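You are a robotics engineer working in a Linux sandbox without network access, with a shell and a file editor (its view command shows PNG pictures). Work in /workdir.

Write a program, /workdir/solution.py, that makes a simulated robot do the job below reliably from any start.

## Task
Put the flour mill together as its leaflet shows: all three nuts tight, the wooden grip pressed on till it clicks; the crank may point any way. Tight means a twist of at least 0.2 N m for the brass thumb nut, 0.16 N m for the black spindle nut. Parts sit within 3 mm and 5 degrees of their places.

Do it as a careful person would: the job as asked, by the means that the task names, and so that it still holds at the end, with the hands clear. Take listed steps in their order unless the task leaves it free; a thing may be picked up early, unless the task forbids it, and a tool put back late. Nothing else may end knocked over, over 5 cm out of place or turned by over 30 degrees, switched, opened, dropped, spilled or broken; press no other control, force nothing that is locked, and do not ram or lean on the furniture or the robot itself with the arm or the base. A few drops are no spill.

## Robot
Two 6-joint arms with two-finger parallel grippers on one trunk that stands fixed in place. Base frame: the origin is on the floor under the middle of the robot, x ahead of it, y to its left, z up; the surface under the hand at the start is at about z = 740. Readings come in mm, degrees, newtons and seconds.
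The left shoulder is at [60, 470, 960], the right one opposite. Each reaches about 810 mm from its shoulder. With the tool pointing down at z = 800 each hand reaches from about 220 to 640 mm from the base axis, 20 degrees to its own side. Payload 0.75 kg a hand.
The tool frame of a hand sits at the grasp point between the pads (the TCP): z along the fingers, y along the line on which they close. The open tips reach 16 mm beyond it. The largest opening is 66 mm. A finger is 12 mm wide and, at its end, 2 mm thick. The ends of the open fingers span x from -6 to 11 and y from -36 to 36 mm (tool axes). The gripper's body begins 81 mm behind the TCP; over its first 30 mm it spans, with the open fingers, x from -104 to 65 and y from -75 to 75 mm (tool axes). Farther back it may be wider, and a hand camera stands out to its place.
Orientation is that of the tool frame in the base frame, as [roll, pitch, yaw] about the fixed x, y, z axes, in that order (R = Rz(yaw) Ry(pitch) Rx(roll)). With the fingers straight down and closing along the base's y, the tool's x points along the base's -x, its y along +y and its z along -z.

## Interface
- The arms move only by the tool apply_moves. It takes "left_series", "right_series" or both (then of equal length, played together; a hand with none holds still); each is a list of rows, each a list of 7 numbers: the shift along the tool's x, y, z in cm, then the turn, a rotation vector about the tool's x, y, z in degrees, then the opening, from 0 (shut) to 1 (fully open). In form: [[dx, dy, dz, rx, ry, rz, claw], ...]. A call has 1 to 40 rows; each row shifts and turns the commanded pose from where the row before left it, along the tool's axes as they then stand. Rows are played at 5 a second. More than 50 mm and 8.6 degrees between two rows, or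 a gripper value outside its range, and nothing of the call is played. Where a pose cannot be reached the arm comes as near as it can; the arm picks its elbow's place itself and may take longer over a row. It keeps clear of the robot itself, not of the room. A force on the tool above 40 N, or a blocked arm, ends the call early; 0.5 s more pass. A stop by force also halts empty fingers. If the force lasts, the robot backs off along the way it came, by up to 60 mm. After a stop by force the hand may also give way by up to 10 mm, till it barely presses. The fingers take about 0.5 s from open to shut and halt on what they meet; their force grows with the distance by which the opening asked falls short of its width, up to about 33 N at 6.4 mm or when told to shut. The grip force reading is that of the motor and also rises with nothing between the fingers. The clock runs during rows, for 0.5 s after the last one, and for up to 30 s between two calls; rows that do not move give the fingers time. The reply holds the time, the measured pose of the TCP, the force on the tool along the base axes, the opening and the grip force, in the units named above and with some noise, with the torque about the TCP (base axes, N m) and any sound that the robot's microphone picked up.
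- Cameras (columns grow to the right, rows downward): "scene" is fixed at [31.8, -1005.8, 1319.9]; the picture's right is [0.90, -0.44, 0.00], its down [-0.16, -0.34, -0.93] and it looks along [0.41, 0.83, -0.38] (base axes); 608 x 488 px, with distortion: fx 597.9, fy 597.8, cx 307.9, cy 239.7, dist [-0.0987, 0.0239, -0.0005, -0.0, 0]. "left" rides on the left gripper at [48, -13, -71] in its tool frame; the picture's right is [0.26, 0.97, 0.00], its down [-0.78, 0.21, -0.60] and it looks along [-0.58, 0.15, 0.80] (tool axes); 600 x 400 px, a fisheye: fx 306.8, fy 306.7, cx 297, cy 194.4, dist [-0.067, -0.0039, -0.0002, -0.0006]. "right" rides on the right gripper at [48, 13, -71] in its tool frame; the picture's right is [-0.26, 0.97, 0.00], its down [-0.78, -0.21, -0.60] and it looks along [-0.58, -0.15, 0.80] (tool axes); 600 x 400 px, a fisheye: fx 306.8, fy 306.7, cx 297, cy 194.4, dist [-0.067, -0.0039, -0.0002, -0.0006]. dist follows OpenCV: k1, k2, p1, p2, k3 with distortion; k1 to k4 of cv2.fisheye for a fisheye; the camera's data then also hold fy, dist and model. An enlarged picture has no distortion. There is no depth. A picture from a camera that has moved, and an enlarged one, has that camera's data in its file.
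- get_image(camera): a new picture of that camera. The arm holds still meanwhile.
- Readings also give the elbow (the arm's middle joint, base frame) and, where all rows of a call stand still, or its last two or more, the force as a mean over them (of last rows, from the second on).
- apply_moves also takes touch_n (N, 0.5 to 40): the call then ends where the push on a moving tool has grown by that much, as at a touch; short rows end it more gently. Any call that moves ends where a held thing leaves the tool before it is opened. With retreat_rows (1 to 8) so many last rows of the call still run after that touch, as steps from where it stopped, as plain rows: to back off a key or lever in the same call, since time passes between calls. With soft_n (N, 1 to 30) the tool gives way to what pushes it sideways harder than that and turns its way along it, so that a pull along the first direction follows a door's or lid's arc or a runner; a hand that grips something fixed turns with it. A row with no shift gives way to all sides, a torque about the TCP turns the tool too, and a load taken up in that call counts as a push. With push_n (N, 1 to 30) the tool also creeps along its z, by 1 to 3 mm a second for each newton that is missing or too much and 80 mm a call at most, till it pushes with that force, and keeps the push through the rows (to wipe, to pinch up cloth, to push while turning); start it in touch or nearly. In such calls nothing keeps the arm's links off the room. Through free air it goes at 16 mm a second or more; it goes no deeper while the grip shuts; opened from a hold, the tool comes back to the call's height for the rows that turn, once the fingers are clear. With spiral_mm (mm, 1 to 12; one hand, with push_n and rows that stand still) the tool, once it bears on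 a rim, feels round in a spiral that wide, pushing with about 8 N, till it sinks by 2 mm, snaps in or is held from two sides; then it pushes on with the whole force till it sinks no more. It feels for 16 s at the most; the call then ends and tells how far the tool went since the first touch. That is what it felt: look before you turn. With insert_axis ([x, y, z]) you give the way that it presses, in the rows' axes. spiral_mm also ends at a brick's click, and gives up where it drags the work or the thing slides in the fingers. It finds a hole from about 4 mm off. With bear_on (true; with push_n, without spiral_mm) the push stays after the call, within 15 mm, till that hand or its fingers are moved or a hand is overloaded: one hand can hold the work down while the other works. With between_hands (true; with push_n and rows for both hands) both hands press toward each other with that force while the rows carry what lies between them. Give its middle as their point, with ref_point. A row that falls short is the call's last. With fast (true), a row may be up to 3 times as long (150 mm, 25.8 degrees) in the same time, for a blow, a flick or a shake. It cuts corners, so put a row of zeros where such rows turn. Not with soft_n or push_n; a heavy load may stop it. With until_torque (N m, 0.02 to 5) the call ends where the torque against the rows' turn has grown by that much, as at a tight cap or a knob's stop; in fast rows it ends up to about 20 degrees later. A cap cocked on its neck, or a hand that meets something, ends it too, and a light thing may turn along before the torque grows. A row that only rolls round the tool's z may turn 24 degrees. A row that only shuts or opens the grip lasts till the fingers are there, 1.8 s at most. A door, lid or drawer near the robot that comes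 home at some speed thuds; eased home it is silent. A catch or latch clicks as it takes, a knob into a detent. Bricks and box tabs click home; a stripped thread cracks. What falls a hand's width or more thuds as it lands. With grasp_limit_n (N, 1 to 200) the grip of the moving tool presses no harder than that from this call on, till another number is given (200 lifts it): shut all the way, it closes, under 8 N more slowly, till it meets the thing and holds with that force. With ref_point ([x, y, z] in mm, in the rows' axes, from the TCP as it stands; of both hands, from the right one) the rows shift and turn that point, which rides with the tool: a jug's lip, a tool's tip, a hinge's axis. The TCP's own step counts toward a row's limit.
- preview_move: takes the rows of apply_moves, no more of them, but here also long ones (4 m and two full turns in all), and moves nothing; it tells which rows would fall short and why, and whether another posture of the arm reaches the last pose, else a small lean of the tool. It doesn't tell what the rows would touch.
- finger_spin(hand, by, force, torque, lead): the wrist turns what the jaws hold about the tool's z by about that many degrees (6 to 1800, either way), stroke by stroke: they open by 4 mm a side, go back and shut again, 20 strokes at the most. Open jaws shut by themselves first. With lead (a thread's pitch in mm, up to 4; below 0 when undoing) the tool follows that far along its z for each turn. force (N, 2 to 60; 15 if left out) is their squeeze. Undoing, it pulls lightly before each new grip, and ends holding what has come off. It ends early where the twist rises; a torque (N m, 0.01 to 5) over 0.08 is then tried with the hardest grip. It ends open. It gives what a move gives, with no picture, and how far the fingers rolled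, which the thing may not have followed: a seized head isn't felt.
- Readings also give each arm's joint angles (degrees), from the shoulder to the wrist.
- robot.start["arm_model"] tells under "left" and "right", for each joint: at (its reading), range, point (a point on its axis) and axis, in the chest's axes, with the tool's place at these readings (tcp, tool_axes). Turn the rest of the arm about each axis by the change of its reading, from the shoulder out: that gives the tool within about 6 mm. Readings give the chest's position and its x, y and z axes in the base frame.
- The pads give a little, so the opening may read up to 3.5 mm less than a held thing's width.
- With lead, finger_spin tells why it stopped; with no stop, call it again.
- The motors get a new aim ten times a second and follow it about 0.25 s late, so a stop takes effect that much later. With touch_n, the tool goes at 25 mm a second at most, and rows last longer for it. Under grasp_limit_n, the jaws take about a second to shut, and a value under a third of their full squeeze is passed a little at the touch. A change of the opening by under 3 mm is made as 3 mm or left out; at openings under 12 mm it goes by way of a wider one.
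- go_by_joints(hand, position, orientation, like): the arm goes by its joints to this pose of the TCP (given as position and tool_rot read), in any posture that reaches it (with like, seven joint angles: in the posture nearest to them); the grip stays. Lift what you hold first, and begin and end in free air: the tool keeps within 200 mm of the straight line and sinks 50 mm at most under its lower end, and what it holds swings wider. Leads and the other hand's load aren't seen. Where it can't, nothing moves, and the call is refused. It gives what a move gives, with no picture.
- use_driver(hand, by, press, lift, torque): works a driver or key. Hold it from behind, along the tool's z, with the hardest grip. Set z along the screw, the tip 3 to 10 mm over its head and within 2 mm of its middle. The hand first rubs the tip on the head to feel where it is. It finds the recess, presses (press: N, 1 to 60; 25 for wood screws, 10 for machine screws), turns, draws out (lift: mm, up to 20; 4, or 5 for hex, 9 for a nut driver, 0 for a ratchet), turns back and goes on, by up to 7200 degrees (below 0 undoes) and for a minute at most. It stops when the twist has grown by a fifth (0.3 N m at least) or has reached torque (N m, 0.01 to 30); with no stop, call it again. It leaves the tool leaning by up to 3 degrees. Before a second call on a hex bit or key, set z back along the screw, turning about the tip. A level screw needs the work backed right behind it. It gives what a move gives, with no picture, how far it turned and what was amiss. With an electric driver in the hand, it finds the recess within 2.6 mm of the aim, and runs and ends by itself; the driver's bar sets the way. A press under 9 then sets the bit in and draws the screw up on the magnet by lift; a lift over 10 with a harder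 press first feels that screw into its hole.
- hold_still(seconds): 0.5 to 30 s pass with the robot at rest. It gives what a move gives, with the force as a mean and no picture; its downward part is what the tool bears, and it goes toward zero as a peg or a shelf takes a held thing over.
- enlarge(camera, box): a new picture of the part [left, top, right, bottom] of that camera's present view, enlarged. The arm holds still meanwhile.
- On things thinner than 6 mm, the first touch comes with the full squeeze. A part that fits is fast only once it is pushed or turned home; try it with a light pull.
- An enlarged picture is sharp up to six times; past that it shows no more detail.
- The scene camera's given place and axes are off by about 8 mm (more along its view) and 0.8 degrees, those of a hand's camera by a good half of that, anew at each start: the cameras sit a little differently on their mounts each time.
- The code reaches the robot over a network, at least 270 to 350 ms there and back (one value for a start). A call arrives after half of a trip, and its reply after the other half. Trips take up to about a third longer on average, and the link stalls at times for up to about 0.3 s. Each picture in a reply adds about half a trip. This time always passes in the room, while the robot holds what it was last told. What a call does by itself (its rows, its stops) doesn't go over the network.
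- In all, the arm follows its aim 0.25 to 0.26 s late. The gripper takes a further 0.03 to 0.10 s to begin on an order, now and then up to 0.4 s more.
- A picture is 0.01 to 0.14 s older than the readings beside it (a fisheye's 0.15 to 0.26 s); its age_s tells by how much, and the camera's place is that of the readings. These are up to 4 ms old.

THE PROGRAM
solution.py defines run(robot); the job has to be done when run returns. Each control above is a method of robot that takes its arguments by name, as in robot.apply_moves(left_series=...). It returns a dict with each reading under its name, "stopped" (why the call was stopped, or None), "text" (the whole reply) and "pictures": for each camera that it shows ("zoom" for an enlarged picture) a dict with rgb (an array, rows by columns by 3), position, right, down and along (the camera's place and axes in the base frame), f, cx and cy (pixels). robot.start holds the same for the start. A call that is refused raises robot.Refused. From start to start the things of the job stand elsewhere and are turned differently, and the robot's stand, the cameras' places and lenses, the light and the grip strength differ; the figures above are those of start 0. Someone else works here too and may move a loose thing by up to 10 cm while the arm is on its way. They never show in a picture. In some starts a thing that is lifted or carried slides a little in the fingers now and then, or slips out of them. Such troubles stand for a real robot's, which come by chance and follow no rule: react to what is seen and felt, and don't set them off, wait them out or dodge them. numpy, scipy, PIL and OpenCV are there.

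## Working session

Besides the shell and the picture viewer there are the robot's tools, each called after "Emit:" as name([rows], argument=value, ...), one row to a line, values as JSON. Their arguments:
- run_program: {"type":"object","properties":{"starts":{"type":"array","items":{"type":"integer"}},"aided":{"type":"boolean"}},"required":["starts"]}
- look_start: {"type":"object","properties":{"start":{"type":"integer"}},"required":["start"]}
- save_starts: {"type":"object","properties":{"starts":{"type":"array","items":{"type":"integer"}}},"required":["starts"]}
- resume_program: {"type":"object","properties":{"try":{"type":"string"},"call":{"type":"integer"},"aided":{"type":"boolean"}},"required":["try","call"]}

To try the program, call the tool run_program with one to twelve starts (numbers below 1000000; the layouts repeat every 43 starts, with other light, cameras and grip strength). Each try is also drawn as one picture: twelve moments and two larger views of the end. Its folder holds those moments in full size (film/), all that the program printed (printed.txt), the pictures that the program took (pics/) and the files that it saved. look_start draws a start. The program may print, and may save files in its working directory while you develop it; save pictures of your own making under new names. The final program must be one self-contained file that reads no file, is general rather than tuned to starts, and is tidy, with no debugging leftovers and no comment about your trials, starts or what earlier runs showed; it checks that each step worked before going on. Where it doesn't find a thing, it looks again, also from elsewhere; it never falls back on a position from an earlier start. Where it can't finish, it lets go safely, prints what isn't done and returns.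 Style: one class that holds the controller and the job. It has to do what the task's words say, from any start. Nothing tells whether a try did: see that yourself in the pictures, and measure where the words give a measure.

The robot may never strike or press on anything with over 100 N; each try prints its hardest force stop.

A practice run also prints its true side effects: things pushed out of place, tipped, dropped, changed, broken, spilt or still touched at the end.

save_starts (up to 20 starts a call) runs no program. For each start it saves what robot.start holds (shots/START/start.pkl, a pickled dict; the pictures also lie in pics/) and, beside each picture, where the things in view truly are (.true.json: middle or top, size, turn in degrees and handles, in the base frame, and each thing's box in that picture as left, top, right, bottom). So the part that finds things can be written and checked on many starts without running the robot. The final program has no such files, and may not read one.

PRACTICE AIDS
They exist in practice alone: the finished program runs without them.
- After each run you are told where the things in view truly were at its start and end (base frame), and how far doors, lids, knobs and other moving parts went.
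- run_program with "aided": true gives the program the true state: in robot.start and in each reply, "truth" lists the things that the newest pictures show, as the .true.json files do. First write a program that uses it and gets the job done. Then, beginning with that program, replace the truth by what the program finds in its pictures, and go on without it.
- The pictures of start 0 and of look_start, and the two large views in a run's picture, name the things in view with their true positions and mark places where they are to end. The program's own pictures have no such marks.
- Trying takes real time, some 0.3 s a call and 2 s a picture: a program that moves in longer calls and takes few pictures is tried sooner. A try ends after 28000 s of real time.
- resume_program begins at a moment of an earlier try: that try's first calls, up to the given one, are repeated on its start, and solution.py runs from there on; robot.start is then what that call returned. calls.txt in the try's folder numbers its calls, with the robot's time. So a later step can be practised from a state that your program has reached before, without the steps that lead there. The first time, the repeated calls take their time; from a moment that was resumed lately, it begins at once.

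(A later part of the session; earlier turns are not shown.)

```bash
cd /workdir && ls -la . src dev runs && cat build.sh && wc -l src/*
```

```text
Arm hysteresis (cmd-q, deg): shoulder -1.7..-0.25, elbow -0.75..-0.15, others +-0.12; random scatter +-0.5 mm per call, slow creep at rest. "Someone" moves things when the hand approaches (seen: crank 30 mm).
Design: error-state Kalman filter over entities (tools, cameras, parts; parent+local pose), match(view,key)=grid search+edge refine per thing; idle hand = watcher camera at the mill.
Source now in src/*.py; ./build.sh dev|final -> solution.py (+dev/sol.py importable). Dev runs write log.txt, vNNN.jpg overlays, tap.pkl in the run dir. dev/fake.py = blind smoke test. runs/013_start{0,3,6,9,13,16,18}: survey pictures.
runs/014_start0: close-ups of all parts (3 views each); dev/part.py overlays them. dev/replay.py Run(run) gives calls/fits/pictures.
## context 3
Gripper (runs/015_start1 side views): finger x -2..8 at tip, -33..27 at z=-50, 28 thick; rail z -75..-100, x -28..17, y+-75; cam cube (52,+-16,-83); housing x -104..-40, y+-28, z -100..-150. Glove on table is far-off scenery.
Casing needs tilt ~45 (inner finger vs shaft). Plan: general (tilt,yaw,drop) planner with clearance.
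.:
total 112
drwxr-xr-x  8 agent agent  4096 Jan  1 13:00 .
drwxr-xr-x 22 root  root   4096 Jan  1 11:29 ..
-rwxr-xr-x  1 agent agent   392 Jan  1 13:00 build.sh
drwxr-xr-x  2 agent agent  4096 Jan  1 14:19 dev
drwxr-xr-x  2 agent agent  4096 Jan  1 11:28 pics
drwxr-xr-x 30 agent agent  4096 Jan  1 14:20 runs
drwxr-xr-x 28 agent agent  4096 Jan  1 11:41 shots
-rw-r--r--  1 agent agent 66118 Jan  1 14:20 solution.py
drwxr-xr-x  2 agent agent  4096 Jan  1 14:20 src
drwxr-xr-x  3 agent agent  4096 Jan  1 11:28 start0

dev:
total 312
drwxr-xr-x 2 agent agent   4096 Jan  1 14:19 .
drwxr-xr-x 8 agent agent   4096 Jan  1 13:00 ..
-rw-r--r-- 1 agent agent   2769 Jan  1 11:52 base0.py
-rw-r--r-- 1 agent agent   1714 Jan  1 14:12 bench.py
-rw-r--r-- 1 agent agent   1165 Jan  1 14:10 bench_make.py
-rw-r--r-- 1 agent agent 149317 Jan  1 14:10 cases.pkl
-rw-r--r-- 1 agent agent   4556 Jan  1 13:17 dims.py
-rw-r--r-- 1 agent agent    967 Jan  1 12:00 draw.py
-rw-r--r-- 1 agent agent   3575 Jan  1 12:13 exp_arm.py
-rw-r--r-- 1 agent agent   1680 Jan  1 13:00 fake.py
-rw-r--r-- 1 agent agent   1384 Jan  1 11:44 kin.py
-rw-r--r-- 1 agent agent    893 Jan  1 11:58 load.py
-rw-r--r-- 1 agent agent    633 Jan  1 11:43 mont.py
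-rw-r--r-- 1 agent agent   1455 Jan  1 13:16 part.py
-rw-r--r-- 1 agent agent   2258 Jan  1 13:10 replay.py
-rw-r--r-- 1 agent agent   3913 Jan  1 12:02 shapes.py
-rw-r--r-- 1 agent agent  58215 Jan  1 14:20 sol.py
-rw-r--r-- 1 agent agent    249 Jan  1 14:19 state.py
-rw-r--r-- 1 agent agent   1151 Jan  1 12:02 truth.py
-rw-r--r-- 1 agent agent  13746 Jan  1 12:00 vision.py
-rw-r--r-- 1 agent agent  13746 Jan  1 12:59 vision_old.py

runs:
total 120
drwxr-xr-x 30 agent agent 4096 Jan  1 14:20 .
drwxr-xr-x  8 agent agent 4096 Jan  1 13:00 ..
drwxr-xr-x  4 agent agent 4096 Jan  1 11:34 002_start0
drwxr-xr-x  4 agent agent 4096 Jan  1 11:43 004_start0
drwxr-xr-x  4 agent agent 4096 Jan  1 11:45 005_start12
drwxr-xr-x  4 agent agent 4096 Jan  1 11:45 005_start7
drwxr-xr-x  4 agent agent 4096 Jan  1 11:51 006_start0
drwxr-xr-x  4 agent agent 4096 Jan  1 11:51 006_start11
drwxr-xr-x  4 agent agent 4096 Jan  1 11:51 006_start5
drwxr-xr-x  4 agent agent 4096 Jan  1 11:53 007_start11
drwxr-xr-x  4 agent agent 4096 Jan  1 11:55 008_start11
drwxr-xr-x  4 agent agent 4096 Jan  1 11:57 009_start11
drwxr-xr-x  4 agent agent 4096 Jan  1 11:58 010_start3
drwxr-xr-x  4 agent agent 4096 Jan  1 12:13 011_start1
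drwxr-xr-x  4 agent agent 4096 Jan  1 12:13 011_start2
drwxr-xr-x  4 agent agent 4096 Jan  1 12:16 012_start1
drwxr-xr-x  4 agent agent 4096 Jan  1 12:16 012_start2
drwxr-xr-x  4 agent agent 4096 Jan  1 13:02 013_start0
drwxr-xr-x  4 agent agent 4096 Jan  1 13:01 013_start13
drwxr-xr-x  4 agent agent 4096 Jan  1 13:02 013_start16
drwxr-xr-x  4 agent agent 4096 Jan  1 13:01 013_start18
drwxr-xr-x  4 agent agent 4096 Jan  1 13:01 013_start3
drwxr-xr-x  4 agent agent 4096 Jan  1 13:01 013_start6
drwxr-xr-x  4 agent agent 4096 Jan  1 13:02 013_start9
drwxr-xr-x  4 agent agent 4096 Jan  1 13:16 014_start0
drwxr-xr-x  4 agent agent 4096 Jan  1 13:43 015_start1
drwxr-xr-x  4 agent agent 4096 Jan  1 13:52 016_start1
drwxr-xr-x  4 agent agent 4096 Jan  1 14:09 017_start1
drwxr-xr-x  4 agent agent 4096 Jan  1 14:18 018_start1
drwxr-xr-x  4 agent agent 4096 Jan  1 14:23 019_start1

src:
total 96
drwxr-xr-x 2 agent agent  4096 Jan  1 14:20 .
drwxr-xr-x 8 agent agent  4096 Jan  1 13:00 ..
-rw-r--r-- 1 agent agent  8201 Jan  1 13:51 a_geometry.py
-rw-r--r-- 1 agent agent  2344 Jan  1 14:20 b_parts.py
-rw-r--r-- 1 agent agent  4604 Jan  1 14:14 b_shapes.py
-rw-r--r-- 1 agent agent 11136 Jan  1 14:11 c_pictures.py
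-rw-r--r-- 1 agent agent  4893 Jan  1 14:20 d_arms.py
-rw-r--r-- 1 agent agent 12116 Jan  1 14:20 e_core.py
-rw-r--r-- 1 agent agent  6322 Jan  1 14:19 f_1_plan.py
-rw-r--r-- 1 agent agent  3152 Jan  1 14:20 f_3_drag.py
-rw-r--r-- 1 agent agent  5447 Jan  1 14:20 f_4_parts.py
-rw-r--r-- 1 agent agent   541 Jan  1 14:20 x_exp.py
-rw-r--r-- 1 agent agent  7362 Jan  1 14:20 z_dev.py
#!/bin/bash
# ./build.sh dev|final
cd /workdir
cat src/a_geometry.py src/b_shapes.py src/b_parts.py src/c_pictures.py src/d_arms.py src/e_core.py $(ls src/f_*.py 2>/dev/null) > dev/sol.py
if [ "$1" = final ]; then cat dev/sol.py src/y_run.py > solution.py; else cat dev/sol.py src/z_dev.py src/x_exp.py > solution.py; fi
python3 -c "import ast;ast.parse(open('/workdir/solution.py').read())"
  208 src/a_geometry.py
   37 src/b_parts.py
   73 src/b_shapes.py
  220 src/c_pictures.py
  104 src/d_arms.py
  218 src/e_core.py
  104 src/f_1_plan.py
   55 src/f_3_drag.py
  117 src/f_4_parts.py
   12 src/x_exp.py
  118 src/z_dev.py
 1266 total
```

```bash
cd /workdir && cat src/a_geometry.py src/b_shapes.py src/b_parts.py
```

```text
from functools import lru_cache
from types import SimpleNamespace as Record

import cv2
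import numpy as np
from scipy.spatial import ConvexHull
from scipy.spatial.transform import Rotation

X, Y, Z = np.eye(3)
inv = np.linalg.inv
norm = np.linalg.norm


# ---------------------------------------------------------------- frames (4 x 4; mm and degrees)

def frame(shift=(0, 0, 0), turn=(0, 0, 0)):
    pose = np.eye(4)
    pose[:3, :3] = cv2.Rodrigues(np.radians(np.array(turn, float)))[0]
    pose[:3, 3] = shift
    return pose


def flat(x, y, z, yaw=0.0):
    return frame((x, y, z), (0, 0, yaw))


def nudge(pose, six):
    """The pose shifted and turned about its own origin, along the axes of its parent."""
    moved = frame(turn=six[3:]) @ pose
    moved[:3, 3] = pose[:3, 3] + six[:3]
    return moved


def nudges(pose, sixes):
    moved = np.tile(pose, (len(sixes), 1, 1))
    moved[:, :3, :3] = Rotation.from_rotvec(sixes[:, 3:], degrees=True).as_matrix() @ pose[:3, :3]
    moved[:, :3, 3] += sixes[:, :3]
    return moved


def gap(pose, start):
    """The six numbers that nudge start to pose."""
    turn = Rotation.from_matrix(pose[:3, :3] @ start[:3, :3].T).as_rotvec(degrees=True)
    return np.r_[pose[:3, 3] - start[:3, 3], turn]


def carry(pose, points):
    return np.asarray(points, float) @ pose[:3, :3].T + pose[:3, 3]


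def heading(pose):
    return np.degrees(np.arctan2(pose[1, 0], pose[0, 0]))


def lean(pose):
    return np.degrees(np.arccos(np.clip(pose[2, 2], -1, 1)))


def bearing(vector):
    return np.degrees(np.arctan2(vector[1], vector[0]))


def pointing(position, yaw, tilt=0.0):
    """A tool pose with the fingers down, tipped forward by tilt; the camera trails and looks toward yaw."""
    return flat(*position, yaw) @ frame(turn=(0, 180 - tilt, 0))


def lever(axes, origin):
    """Takes a nudge along these axes and about this origin to a twist about the base's origin."""
    return np.block([[axes, np.radians(np.cross(origin, axes.T).T)], [np.zeros((3, 3)), axes]])


def wrap(angle, period=360.0):
    return (angle + period / 2) % period - period / 2


# ---------------------------------------------------------------- shapes: edges to match, solids that hide

def shape(*pieces, lines=(), walls=(), solids=()):
    """Joins pieces; lines are (points, tangents), walls are cone sides that show as silhouettes."""
    return Record(lines=[*lines, *(k for p in pieces for k in p.lines)],
                  walls=[*walls, *(k for p in pieces for k in p.walls)],
                  solids=[*solids, *(k for p in pieces for k in p.solids)])


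def path(corners, closed=False):
    corners = np.array(corners, float)
    ends = np.roll(corners, -1, 0) if closed else corners[1:]
    lines = []
    for a, b in zip(corners, ends):
        count = max(int(norm(b - a) / 0.5), 1)
        along = (np.arange(count)[:, None] + 0.5) / count
        lines.append((a + along * (b - a), np.tile((b - a) / norm(b - a), (count, 1))))
    return shape(lines=lines)


def circle(radius, z, at=(0, 0), span=(0, 360)):
    angle = np.radians(np.arange(*span, np.degrees(0.5 / radius)))
    cos, sin = np.cos(angle), np.sin(angle)
    return shape(lines=[(np.c_[at[0] + radius * cos, at[1] + radius * sin, 0 * cos + z], np.c_[-sin, cos, 0 * cos])])


def hull(points):
    corners = np.array(points, float)
    return shape(solids=[Record(corners=corners, planes=np.unique(ConvexHull(corners).equations.round(5), axis=0))])


def level(outline, z):
    return [(x, y, z) for x, y in outline]


def prism(outline, low, high):
    return shape(path(level(outline, low), True), path(level(outline, high), True),
                 *(path([(x, y, low), (x, y, high)]) for x, y in outline),
                 hull(level(outline, low) + level(outline, high)))


def oblong(x0, x1, y0, y1):
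    return [(x0, y0), (x1, y0), (x1, y1), (x0, y1)]


def block(x0, x1, y0, y1, z0, z1):
    return hull(level(oblong(x0, x1, y0, y1), z0) + level(oblong(x0, x1, y0, y1), z1))


def rounded(corners, radii):
    """A convex outline, given anticlockwise, with its corners rounded."""
    corners, points = np.array(corners, float), []
    for before, corner, after, radius in zip(np.roll(corners, 1, 0), corners, np.roll(corners, -1, 0), radii):
        back, on = (before - corner) / norm(before - corner), (after - corner) / norm(after - corner)
        centre = corner + radius * (back + on) / np.sqrt(1 - (back @ on) ** 2)
        first = np.radians(bearing(-back) - 90)
        points += [centre + radius * np.array([np.cos(a), np.sin(a)])
                   for a in np.linspace(first, first + np.arccos(-back @ on), 7)]
    return points


def hexagon(flats):
    return [(flats / 3 ** 0.5 * np.cos(a), flats / 3 ** 0.5 * np.sin(a)) for a in np.arange(6) * np.pi / 3]


def turned(outer, bore=None, rings=(), at=(0, 0)):
    """A body of revolution from (radius, height) lists; rings are the circles that show as edges."""
    outer = np.array(outer, float)
    bore = np.array(bore or [(0, outer[0, 1]), (0, outer[-1, 1])], float)
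    walls = [(*at, *a, *b) for a, b in zip(outer, outer[1:]) if b[1] - a[1] > 3]
    return shape(*(circle(r, z, at) for r, z in rings), walls=walls,
                 solids=[Record(planes=None, at=np.array(at, float), outer=outer, bore=bore)])


def outline(model, eye):
    """Points and tangents of the model's edges and silhouettes, for an eye in the model's frame."""
    lines = list(model.lines)
    for x, y, r0, z0, r1, z1 in model.walls:
        away = np.hypot(eye[0] - x, eye[1] - y)
        cos = (r0 + (r1 - r0) / (z1 - z0) * (eye[2] - z0)) / max(away, 1e-6)
        for side in (-1, 1) if abs(cos) < 1 else ():
            angle = np.arctan2(eye[1] - y, eye[0] - x) + side * np.arccos(cos)
            lines += path([(x + r * np.cos(angle), y + r * np.sin(angle), z) for r, z in ((r0, z0), (r1, z1))]).lines
    return np.vstack([k[0] for k in lines]), np.vstack([k[1] for k in lines])


def hidden(model, points, eye, margin):
    """Which points the model, grown by margin, hides from the eye (all in the model's frame)."""
    ray = eye - points
    mask = np.zeros(len(points), bool)
    for solid in model.solids:
        planes = solid.planes
        if planes is None:
            (x, y), r = solid.at, solid.outer[:, 0].max()
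            planes = np.array([[1, 0, 0, -x - r], [-1, 0, 0, x - r], [0, 1, 0, -y - r], [0, -1, 0, y - r],
                               [0, 0, 1, -solid.outer[-1, 1]], [0, 0, -1, solid.outer[0, 1]]])
        rate = ray @ planes[:, :3].T
        rate[np.abs(rate) < 1e-9] = 1e-9
        cut = (margin - points @ planes[:, :3].T - planes[:, 3]) / rate
        enter = np.where(rate < 0, cut, 0).max(1).clip(0)
        leave = np.where(rate > 0, cut, 1).min(1).clip(None, 1)
        met = np.flatnonzero(enter < leave)
        if solid.planes is None and len(met):
            steps = enter[met, None] + (leave - enter)[met, None] * np.linspace(0, 1, 24)
            probe = points[met, None] + steps[..., None] * ray[met, None]
            radius = norm(probe[..., :2] - solid.at, axis=-1)
            bore = np.interp(probe[..., 2], solid.bore[:, 1], solid.bore[:, 0])
            beyond = radius > np.interp(probe[..., 2], solid.outer[:, 1], solid.outer[:, 0]) + margin
            met = met[~beyond.all(1) & ~((radius < bore - margin) & (bore > 0)).all(1)]
        mask[met] = True
    return mask


def distance(model, points):
    """A lower bound on how far each point lies outside the model's solids (below 0 inside)."""
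    least = np.full(len(points), np.inf)
    for solid in model.solids:
        if solid.planes is None:
            radius, z = norm(points[:, :2] - solid.at, axis=1), points[:, 2]
            away = np.max([radius - np.interp(z, solid.outer[:, 1], solid.outer[:, 0]),
                           z - solid.outer[-1, 1], solid.outer[0, 1] - z], 0)
        else:
            away = (points @ solid.planes[:, :3].T + solid.planes[:, 3]).max(1)
        least = np.minimum(least, away)
    return least


def skeleton(model):
    """Points a few millimetres apart on the model's edges and sides."""
    return np.vstack([outline(model, 1e4 * eye)[0][::6] for eye in (X, Y)])


@lru_cache(None)
def fingers(width):
    """Both fingers in the tool's frame."""
    pieces = []
    for side in (-1, 1):
        def spots(*points):
            return [(x + 2.8, side * (width / 2 + y), z) for x, y, z in points]
        pieces += [path(spots((5, -0.1, 16), (-5, -0.1, 16), (-23.7, 5.1, -34))),
                   path(spots((5, 1.1, 16), (13.2, 22.5, -29))),
                   hull(spots((5, 0.4, 16), (-5, 0.4, 16), (5, 1, 16), (-5, 1, 16), (-36, 9, -68), (-36, 36, -68),
                              (19, 36, -60), (20, 7, -50), (20, 7, -68))),
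                   hull(spots((19, 7, -48), (19, 40, -48), (30, 7, -53), (30, 40, -53), (33, 7, -68), (33, 40, -68),
                              (19, 7, -68), (19, 40, -68)))]
    return shape(*pieces)


@lru_cache(None)
def gripper(width):
    """The room that a hand takes up: fingers, rail, camera, motor, housing and wrist."""
    sections = ((-4, 8, 0, 2, 16), (-27, 17, 4, 24, -35), (-33, 27, 6, 28, -50), (-25, 19, 7, 28, -75))
    return shape(*(hull([(x, side * (width / 2 + y), z) for x0, x1, y0, y1, z in sections for x, y in oblong(x0, x1, y0, y1)])
                   for side in (-1, 1)),
                 block(-29, 18, -76, 76, -100, -76), block(-37, 29, -76, 76, -100, -96), block(18, 65, -28, 28, -94, -71),
                 block(-104, 15, -30, 30, -150, -100), block(-40, 40, -40, 40, -230, -130))


def rod(radius, y, top):
    return turned([(radius, 56), (radius, top - 2), (0.65 * radius, top)], rings=[(0.65 * radius, top), (radius, 56)], at=(0, y))


def nut(radius, collar, shoulder, height, bore):
    return turned([(collar, 0), (collar, shoulder - 0.01), (radius, shoulder), (radius, height - 1), (radius - 0.7, height)],
                  [(bore, 0), (bore, height)], [(radius, shoulder), (radius - 0.4, height - 0.2), (bore, height)])


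def plate(corners, low, high):
    return shape(path(level(corners, low), True), path(level(corners, high), True),
                 hull(level(corners[::3], low) + level(corners[::3], high)))


SHAPES = {
    "body": shape(
        path(level(oblong(-67, 67, -79, 79), 56), True),
        *(path(level(oblong(-68, 68, -80, 80), z), True) for z in (5, 44.6, 55.2)),
        path([(-67, -30, 12.3), (-67, -30, 43.2), (-67, 30, 43.2), (-67, 30, 12.3)], True),
        *(path([(x, y, 12), (x, y, 44)]) for x, y in oblong(-67, 67, -78.3, 78.3)),
        block(-66.8, 66.8, -78, 78, 4, 55.9), block(-68, 68, -80, 80, 45, 55.2),
        rod(4, 0, 190.3), rod(3, 64, 158.6), rod(3, -64, 158.6)),
    "drawer": shape(
        prism(oblong(-45.3, -38, -34, 34), 0.3, 34.8), block(-68, -45, -7.5, 7.5, 11, 26),
        path(level(oblong(-38, 68, -27.8, 27.8), 28.1)), path(level(oblong(-38, 64.4, -24.2, 24.2), 28.1)),
        path(level(oblong(-38, 68, -27.8, 27.8), 0.3)), *(path([(68, y, 0), (68, y, 28)]) for y in (-27.8, 27.8)),
        block(-38, 68, -27.8, -24.2, 0, 28), block(-38, 68, 24.2, 27.8, 0, 28), block(64.4, 68, -27.8, 27.8, 0, 28),
        block(-38, 68, -27.8, 27.8, 0, 3)),
    "grey stone": turned([(28, 0), (28, 18)], [(4.5, 0), (4.5, 18)], [(28, 0.9), (28, 17.5), (4.5, 16.8)]),
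    "bush": turned([(9, 0), (9, 8.3), (8.3, 9)], [(4.5, 0), (4.5, 9)], [(9, 0.7), (9, 8.3), (8.3, 9), (5.5, 9), (4.5, 8)]),
    "shaft": shape(prism(hexagon(20.2), 0, 14), prism(hexagon(13.3), 84, 96),
                   turned([(9, 14), (9, 83.2), (8.2, 84)], rings=[(9, 83.2), (4.4, 96)])),
    "beige stone": shape(turned([(28, 0), (28, 20)], [(11, 0), (11, 20)], [(28, 0.6), (28, 19)]),
                         path(level(hexagon(21.2), 20), True)),
    "casing": turned([(40, 0), (40, 42)], [(29.2, 0), (29.2, 40), (31.4, 42)], [(40, 0.2), (40, 42), (31.4, 42), (29.2, 40)]),
    "hopper": turned([(32, 0), (32, 5), (51, 28), (51, 41)], [(13.4, 0), (13.4, 5), (49.3, 29), (49.3, 41)],
                     [(51, 41), (49.3, 41), (51, 28), (49.3, 29), (13.4, 5)]),
    "pillar": turned([(9, 0), (9, 81.5), (8.5, 82)], [(3.5, 0), (3.5, 82)], [(9, 0.5), (9, 81.5), (3.5, 81)]),
    "bridge": shape(prism(oblong(-15, 15, -78, 78), 0, 8), circle(9.6, 8), circle(3.6, 8, (0, 64)), circle(3.6, 8, (0, -64))),
    "crank": shape(plate(rounded([(-10.4, -86.4), (10.4, -86.4), (14.5, 13.9), (-14.5, 13.9)], [9.8, 9.8, 7.5, 7.5]), 0.2, 12),
                   path(level(hexagon(14.2), 12), True), turned([(3.9, 12), (3.9, 30)], rings=[(3.2, 30)], at=(0, -76))),
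    "thumb nut": nut(13, 7, 4.5, 14, 3.6),
    "spindle nut": nut(16.7, 9, 4.8, 17, 4.5),
    "grip": turned([(10, 0), (10, 20), (13, 23), (13, 35.5), (9, 38), (3, 40)], rings=[(10, 0.2), (13, 23), (13, 35.5)]),
}


BONES = {kind: skeleton(model) for kind, model in SHAPES.items()}


def part(kind, seat=(0, 0, 0), gates=(), width=0, spot=(0, 0, 0), period=0, on="body", way=Z, **special):
    """How a part is held and where it goes.

    Its shape repeats every period degrees (0: round). The fingers close on width, over spot, whose z is how low they
    go. It comes to its seat on another part from along way, and enters something at each gate's distance from there.
    """
    usual = dict(tilts=(0, 15, 25, 35, 45), yaws=(0, 180), keyed=period, pitch=0, torque=0, least=0.5)
    return Record(kind=kind, seat=seat, gates=gates, width=width, spot=spot, period=period, on=on, way=way,
                  **{**usual, **special})


PARTS = {
    "body": part("body", period=360, least=0.6),
    "drawer": part("drawer", (-30, 0, 12.5), [106], 15, (-61, 0, 10), 360, way=-X, yaws=[0], tilts=[11]),
    "grey stone": part("grey stone", (0, 0, 56), [134], 56, (0, 0, 4), least=0.4),
    "bush": part("bush", (0, 0, 74), [116], 18, (0, 0, 1.5)),
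    "shaft": part("shaft", (0, 0, 83), [107], 18, (0, 0, 62), 60, keyed=0, tilts=(25, 35, 45)),
    "beige stone": part("beige stone", (0, 0, -9), [105, 23], 56, (0, 0, 6), 60, "shaft"),
    "casing": part("casing", (0, 0, 56), [134, 38], 11, (0, 34, 28), tilts=(45, 50)),
    "hopper": part("hopper", (0, 0, 95), [95, 6], 2, (0, 50, 30), tilts=(0, 10, 20)),
    "pillar 1": part("pillar", (0, 64, 56), [102], 18, (0, 0, 68)),
    "pillar 2": part("pillar", (0, -64, 56), [102], 18, (0, 0, 68)),
    "bridge": part("bridge", (0, 0, 138), [41, 20], 30, (0, 0, -1), 180, yaws=[90]),
    "thumb nut 1": part("thumb nut", (0, 64, 146), [12], 26, (0, 0, 4), tilts=[0], pitch=1.0, torque=0.3),
    "thumb nut 2": part("thumb nut", (0, -64, 146), [12], 26, (0, 0, 4), tilts=[0], pitch=1.0, torque=0.3),
    "crank": part("crank", (0, 0, 84), [12], 27, (0, -24, 2), 360, "shaft", yaws=(90, -90), keyed=60),
    "spindle nut": part("spindle nut", (0, 0, 179), [11], 34, (0, 0, 5), tilts=[0], pitch=1.25, torque=0.25),
    "grip": part("grip", (0, -76, 12), [18], 26, (0, 0, 22), on="crank", tilts=[0]),
}
HANDS = ("left", "right")
PAD = np.array([1.0, 0, 9])  # the point of the tool between the pads that takes a part
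BENCH = (310, 0, 62)         # x, y and heading at which both hands reach the mill from straight above
```

```bash
cd /workdir && cat src/c_pictures.py src/d_arms.py
```

```text
# ---------------------------------------------------------------- pictures

BLURS = (1.5, 2, 3, 4, 6, 8, 12)
SCATTER = np.vstack([np.zeros(6), np.random.default_rng(0).normal(size=(4000, 6))])


def camera_pose(picture):
    pose = np.eye(4)
    pose[:3, :3] = Rotation.from_matrix(np.c_[picture["right"], picture["down"], picture["along"]]).as_matrix()
    pose[:3, 3] = picture["position"]
    return pose


def make_view(picture, camera):
    return Record(camera=camera, rgb=np.asarray(picture["rgb"], np.float32), blurred={}, grains={},
                  f=np.array([picture["f"], picture.get("fy", picture["f"])], np.float32),
                  centre=np.array([picture["cx"], picture["cy"]], np.float32),
                  model=picture.get("model"), dist=np.array(picture.get("dist", ()), np.float32))


def project(view, points):
    """Pixels of points given in the camera's frame."""
    x, y, z = points[..., 0], points[..., 1], points[..., 2]
    if view.model == "fisheye":
        off = np.hypot(x, y) + 1e-6
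        angle = np.arctan2(off, z)
        scale = angle / off * (1 + angle ** 2 * np.polyval(view.dist[::-1], angle ** 2))
    else:
        scale = 1 / np.maximum(z, 1e-2)
        if view.model:
            square = np.minimum((x * x + y * y) * scale * scale, 1)
            scale = scale * (1 + square * (view.dist[0] + square * view.dist[1]))
    return points[..., :2] * scale[..., None] * view.f + view.centre


def inside(view, pixels, border):
    height, width = view.rgb.shape[:2]
    u, v = pixels[..., 0], pixels[..., 1]
    within = (u > border) & (v > border) & (u < width - 1 - border) & (v < height - 1 - border)
    if view.model == "fisheye":
        within &= np.hypot(u - view.centre[0], v - view.centre[1]) < 0.95 * view.f[0]
    return within


def read(image, pixels):
    pixels = pixels.astype(np.float32).reshape(len(pixels), -1, 2)
    return cv2.remap(image, pixels, None, cv2.INTER_LINEAR, borderMode=cv2.BORDER_REPLICATE)


def normals(view, pose, points, tangents):
    pixels = project(view, carry(pose, points))
    along = project(view, carry(pose, points + 0.5 * tangents)) - pixels
    step = norm(along, axis=-1)
    return pixels, along[..., ::-1] * [1, -1] / (step[..., None] + 1e-9), step


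def visible(view, model, pose, others, spacing=4.0):
    """Edge samples in plain sight; others are (shape, pose, margin), all poses in the camera's frame."""
    points, tangents = outline(model, inv(pose)[:3, 3])
    pixels, _, step = normals(view, pose, points, tangents)
    step = np.where(inside(view, pixels, 4) & (carry(pose, points)[:, 2] > 5), np.minimum(step, spacing), 0)
    keep = np.diff(np.floor(np.cumsum(step) / spacing), prepend=0) > 0
    points, tangents = points[keep], tangents[keep]
    for other, place, margin in [(model, pose, -0.3), *others]:
        into = inv(place)
        keep = ~hidden(other, carry(into @ pose, points), into[:3, 3], margin)
        points, tangents = points[keep], tangents[keep]
    return points, tangents


def blurred(view, blur):
    if blur not in view.blurred:
        view.blurred[blur] = cv2.GaussianBlur(view.rgb, (0, 0), blur)
    return view.blurred[blur]


def grain(view, blur):
    """Edge directions as (cos, sin) of the double angle, near unit length on any clear edge."""
    if blur not in view.grains:
        image = np.log(blurred(view, blur) + 25)
        dx, dy = (cv2.Sobel(image, -1, *order, scale=blur / 8) for order in ((1, 0), (0, 1)))
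        xx, yy, xy = (dx * dx).sum(-1), (dy * dy).sum(-1), (dx * dy).sum(-1)
        view.grains[blur] = np.dstack([xx - yy, 2 * xy]) / (xx + yy + 0.035 ** 2)[..., None]
    return view.grains[blur]


def agreement(view, poses, points, tangents, blur):
    """For each of many poses, how well the picture's edges run along the samples (1 at best)."""
    field, scores = grain(view, blur), []
    points, ahead = points.astype(np.float32), (points + tangents).astype(np.float32)
    for first in range(0, len(poses), 1000):
        batch = np.asarray(poses[first:first + 1000], np.float32)
        turn, shift = batch[:, :3, :3].transpose(0, 2, 1), batch[:, None, :3, 3]
        pixels = project(view, points @ turn + shift)
        along = project(view, ahead @ turn + shift) - pixels
        seen = read(field, pixels)
        u, v = along[..., 0], along[..., 1]
        score = (seen[..., 0] * (v * v - u * u) - 2 * seen[..., 1] * u * v) / (u * u + v * v + 1e-9)
        scores.append((score * inside(view, pixels, 1)).mean(1))
    return np.concatenate(scores)


def nearest_edges(view, pixels, normal, reach):
    """Offsets along the normals to the likeliest edge within reach, and how clear each is (0 to 1)."""
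    blur = max(1, round(reach / 5))
    across = np.arange(-reach - blur, reach + blur + 0.01, blur / 2)
    grid = (pixels[:, None, None] + across[:, None, None] * normal[:, None, None]
            + np.arange(-3, 4, 1.5)[:, None] * (normal[:, ::-1] * [1, -1])[:, None, None])
    profile = read(blurred(view, blur), grid).reshape(len(pixels), len(across), -1, 3).mean(2)
    slope = norm(profile[:, 2:] - profile[:, :-2], axis=-1)
    clear = slope / (slope + 1.5 + 0.02 * profile[:, 1:-1].mean(-1))
    peak = (slope[:, 1:-1] >= slope[:, :-2]) & (slope[:, 1:-1] > slope[:, 2:])
    worth = peak * clear[:, 1:-1] ** 2 * np.exp(-0.5 * (across[2:-2] / reach * 1.2) ** 2)
    row, best = np.arange(len(pixels)), worth.argmax(1) + 1
    before, top, after = slope[row, best - 1], slope[row, best], slope[row, best + 1]
    between = (0.5 * (before - after) / (before - 2 * top + after - 1e-9)).clip(-1, 1)
    return across[best + 1] + between * blur / 2, np.where(worth.max(1) > 0, clear[row, best], 0)


def slopes(view, pose, points, tangents):
    """The samples' pixels and normals, and how far a nudge of the pose moves each along its normal."""
    pixels, normal, _ = normals(view, pose, points, tangents)
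    spots = carry(pose, points)
    pull = np.array([((project(view, spots + 0.1 * axis) - pixels) * normal).sum(-1) for axis in np.eye(3)]).T / 0.1
    return pixels, normal, np.c_[pull, np.radians(np.cross(spots - pose[:3, 3], pull))]


def peaks(scores, places, count, apart):
    """Indices of the best scores whose places lie some way apart."""
    order, found = np.argsort(-scores)[:3000], []
    while len(order) and len(found) < count:
        found.append(order[0])
        order = order[norm(places[order] - places[order[0]], axis=1) > apart]
    return found


def align(view, model, pose, others, covariance):
    """Fits a shape to the picture's edges, round a pose in the camera's frame whose nudge has this covariance.

    The nudge is basis @ unknowns, where the unknowns had unit variance and now have the covariance given back.
    """
    points, tangents = visible(view, model, pose, others)
    if len(points) < 12:
        return None
    basis = np.linalg.cholesky(covariance + np.diag([0.03] * 3 + [0.01] * 3) ** 2)
    effects = slopes(view, pose, points, tangents)[2] @ basis
    powers, axes = np.linalg.eigh(effects.T @ effects / len(points))
    basis, spans = basis @ axes, np.sqrt(np.maximum(powers, 1e-9))
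    few = slice(None, None, len(points) // 100 + 1)
    blurs = [blur for blur in BLURS if np.prod(2 * np.floor(3 * spans / blur + 0.3) + 1) > 2000]
    blurs = BLURS[:len(blurs) + 1][::-1]
    pool = SCATTER * np.minimum(1.3, 3 * spans / blurs[0])
    for blur in (blurs[0], *blurs):
        scores = agreement(view, nudges(pose, pool @ basis.T), points[few], tangents[few], blur) - 0.006 * (pool ** 2).sum(1)
        seeds = pool[peaks(scores, pool * spans, 12, 1.5 * blur)]
        pool = (seeds[:, None] + SCATTER[:120] * np.minimum(0.7, 0.6 * blur / spans)).reshape(-1, 6)
    fits = [refine(view, model, pose, others, basis, seed, 8) for seed in seeds[:3]]
    best = max(fits, key=merit)
    return max([best] + [refine(view, model, pose, others, basis, best.unknowns, reach) for reach in (8, 24)], key=merit)


def merit(fit):
    return fit.score - 0.006 * fit.unknowns @ fit.unknowns


def refine(view, model, pose, others, basis, unknowns, reach):
    scale = view.f[0] / norm(pose[:3, 3])
    finest, noise = max(2.0, 0.55 * scale), np.hypot(0.5, 0.12 * scale)
    for number, reach in enumerate(np.geomspace(max(reach, 1.5 * finest), finest, 5)):
        placed = nudge(pose, basis @ unknowns)
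        if number in (0, 3):
            points, tangents = visible(view, model, placed, others)
        if len(points) < 12:
            return Record(score=0.0, count=0, unknowns=unknowns, basis=basis, covariance=np.eye(6), pose=placed)
        pixels, normal, rows = slopes(view, placed, points, tangents)
        offsets, clear = nearest_edges(view, pixels, normal, reach)
        rows, change = rows @ basis, np.zeros(6)
        for width in np.array([0.7, 0.5, 0.4, 0.4]) * reach:
            weights = (clear / noise / (1 + ((offsets - rows @ change) / width) ** 2)) ** 2 / max(1, len(points) / 80)
            information = np.eye(6) + rows.T @ (weights[:, None] * rows)
            change = np.linalg.solve(information, rows.T @ (weights * offsets) - unknowns)
        unknowns = unknowns + change
    placed = nudge(pose, basis @ unknowns)
    score = agreement(view, [placed], points, tangents, 1.5 if scale < 4 else 2)[0]
    return Record(score=score, count=len(points), unknowns=unknowns, basis=basis, covariance=inv(information), pose=placed)


def sweep(view, model, period, camera, level, allowed, count=6):
    """Likely poses of a shape that stands on a level, anywhere in an enlarged picture that allowed(spots) permits."""
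    eye, into, bones = camera[:3, 3], inv(camera), skeleton(model)
    height, width = view.rgb.shape[:2]

    def ground(pixels):
        rays = np.c_[(pixels - view.centre) / view.f, np.ones(len(pixels))] @ camera[:3, :3].T
        return eye + rays * ((level - eye[2]) / np.minimum(rays[:, 2], -0.05))[:, None]

    middle = ground(np.array([[width / 2, height / 2]]))[0]
    radius = norm(bones[:, :2], axis=1).max() * view.f[0] / norm(middle - eye)
    blur = min((2, 3, 4, 6, 8, 12), key=lambda size: abs(np.log(size * 12 / radius)))
    spots = ground(np.mgrid[0:width:1.3 * blur, 0:height:1.3 * blur].reshape(2, -1).T)
    spots = spots[allowed(spots)]
    if not len(spots):
        return []
    azimuths, poses, scores = bearing((spots - eye).T), [], []
    for turn in np.arange(0, period or 1, np.degrees(1.5 * blur / radius)):
        points, tangents = visible(view, model, into @ flat(*middle, bearing(middle - eye) + turn), [])
        if len(points):
            few = slice(None, None, len(points) // 70 + 1)
            batch = nudges(np.eye(4), np.c_[spots, 0 * spots[:, :2], azimuths + turn])
            score = agreement(view, into @ batch, points[few], tangents[few], blur)
            best = np.argsort(-score)[:200]
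            poses.append(batch[best])
            scores.append(score[best])
    if not poses:
        return []
    poses = np.concatenate(poses)
    places = np.c_[poses[:, :2, 3], poses[:, :2, 0] * (12 if period > 90 else 0)]
    return poses[peaks(np.concatenate(scores), places, count, 10)]


# ---------------------------------------------------------------- the arms' kinematics

MOTORS = [0, 1, 3, 4, 5, 6]
SAG = np.array([0, -1.05, -0.45, 0, 0, 0])          # aim less angle of a joint in the middle of its play
PLAY = np.array([0.1, 0.72, 0.3, 0.12, 0.15, 0.15])  # friction holds a joint this far to either side
REACH = 594                                          # from the shoulder to the wrist
WRIST = 200                                          # from the wrist to the TCP
FLAWS = np.array([1, 1, 1, 2.5, 2.5, 2.5, 4, 4, 3, 1, 2, 10, 10] + [0.6] * 3 + [0.12] * 3)
DRIFT = slice(13, 19)


def reading(reply, hand):
    pose = frame(reply[hand + "_position"])
    pose[:3, :3] = Rotation.from_euler("xyz", reply[hand + "_tool_rot"], degrees=True).as_matrix()
    return pose


def make_arm(start, hand):
    model, chest, tool = start["arm_model"][hand], frame(start["chest position"]), np.eye(4)
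    chest[:3, :3] = np.transpose(start["chest axes"])
    tool[:3, :3], tool[:3, 3] = Rotation.from_matrix(np.transpose(model["tool_axes"])).as_matrix(), model["tcp"]
    axes = np.array(model["axis"])[MOTORS] @ chest[:3, :3].T
    pivots, rest = carry(chest, np.array(model["point"])[MOTORS]), np.array(model["at"])[MOTORS]
    return Record(rest=rest, pivots=pivots, axes=axes / norm(axes, axis=1)[:, None], tool=chest @ tool,
                  shoulder=pivots[1], mount=inv(reading(start, hand)) @ camera_pose(start["pictures"][hand]),
                  joints=rest, read=reading(start, hand), slack=np.zeros(6), strain=np.zeros(6),
                  flaws=np.zeros(len(FLAWS)), opening=66.0, width=66.0, held=None)


def forward(arm, joints):
    """The tool's pose as the motors read it, and how each of the arm's flaws nudges it.

    The flaws are the joints' offsets (so the first six columns are the Jacobian), a shift of the arm's foot,
    the give of four joints under weight, and a drift that stands for the rest.
    """
    pose, pivots, axes = np.eye(4), [], []
    for pivot, axis, angle in zip(arm.pivots, arm.axes, joints - arm.rest):
        pivots.append(carry(pose, pivot))
        axes.append(pose[:3, :3] @ axis)
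        turn = frame(turn=axis * angle)
        turn[:3, 3] = pivot - turn[:3, :3] @ pivot
        pose = pose @ turn
    pose, pivots, axes = pose @ arm.tool, np.array(pivots), np.array(axes)
    jacobian = np.vstack([np.radians(np.cross(axes, pose[:3, 3] - pivots)).T, axes.T])
    loads = np.cross(axes, carry(pose, -0.6 * WRIST * Z) - pivots)[:, 2] / 1000
    return pose, np.c_[jacobian, np.eye(6, 3), (jacobian * loads)[:, 1:5], np.eye(6)]


def inverse(arm, goal, joints, flaws):
    for _ in range(20):
        pose, effects = forward(arm, joints)
        step = np.linalg.lstsq(effects[:, :6], gap(goal, nudge(pose, effects @ flaws)), rcond=1e-3)[0]
        joints = joints + step * min(1, 15 / (abs(step).max() + 1e-9))
        if abs(step).max() < 0.005:
            break
    return joints


def overreach(arm, pose):
    """How far the wrist lies beyond the arm's reach, measured level."""
    offset = carry(pose, -WRIST * Z) - arm.shoulder
    return norm(offset[:2]) - np.sqrt(max(REACH ** 2 - offset[2] ** 2, 0))


def wrist_state(arm, pose):
    """By how many degrees the tool has to tip down to keep clear of a straight wrist, and the wrist's roll."""
    offset = carry(pose, -WRIST * Z) - arm.shoulder
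    upper, fore, span = norm(arm.pivots[2] - arm.shoulder), norm(arm.pivots[4] - arm.pivots[2]), norm(offset)
    dip = np.arccos(min((span ** 2 + fore ** 2 - upper ** 2) / (2 * span * fore), 1)) - np.arcsin(offset[2] / span)
    forearm = (flat(0, 0, 0, bearing(offset)) @ frame(turn=(0, np.degrees(dip), 0)))[:3, :3]
    _, aside, up = pose[:3, 2] @ forearm
    hinge = np.cross(forearm[:, 0], pose[:3, 2]) @ pose[:3, :3]
    return np.degrees(0.24 - 3 * aside ** 2 + up), bearing((hinge[1], hinge[0]))


def outward(arm, pose):
    return bearing(pose[:3, 3] - arm.shoulder)


def facing(pose):
    """The yaw of a tool pose, as pointing takes it."""
    return bearing(pose[:3, 1]) - 90


def viewpoint(arm, target, yaw, tilt, away):
    """The tool pose from which the hand's camera looks straight at a target that far away."""
    pose = pointing((0, 0, 0), yaw, tilt)
    pose[:3, 3] = target - carry(pose @ arm.mount, away * Z)
    return pose


def blend(arm, start, goal, share, position):
    """A tool pose at a position, turned part of the way from start to goal; the wrist rolls the way that it can."""
    yaws = [outward(arm, pose) + wrap(facing(pose) - outward(arm, pose)) for pose in (start, goal)]
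    first, last = (flat(0, 0, 0, -yaw) @ pose for pose, yaw in zip((start, goal), yaws))
    pose = flat(0, 0, 0, yaws[0] + share * (yaws[1] - yaws[0])) @ frame(turn=share * gap(last, first)[3:]) @ first
    pose[:3, 3] = position
    return pose


def other(hand):
    return HANDS[hand == "left"]
```

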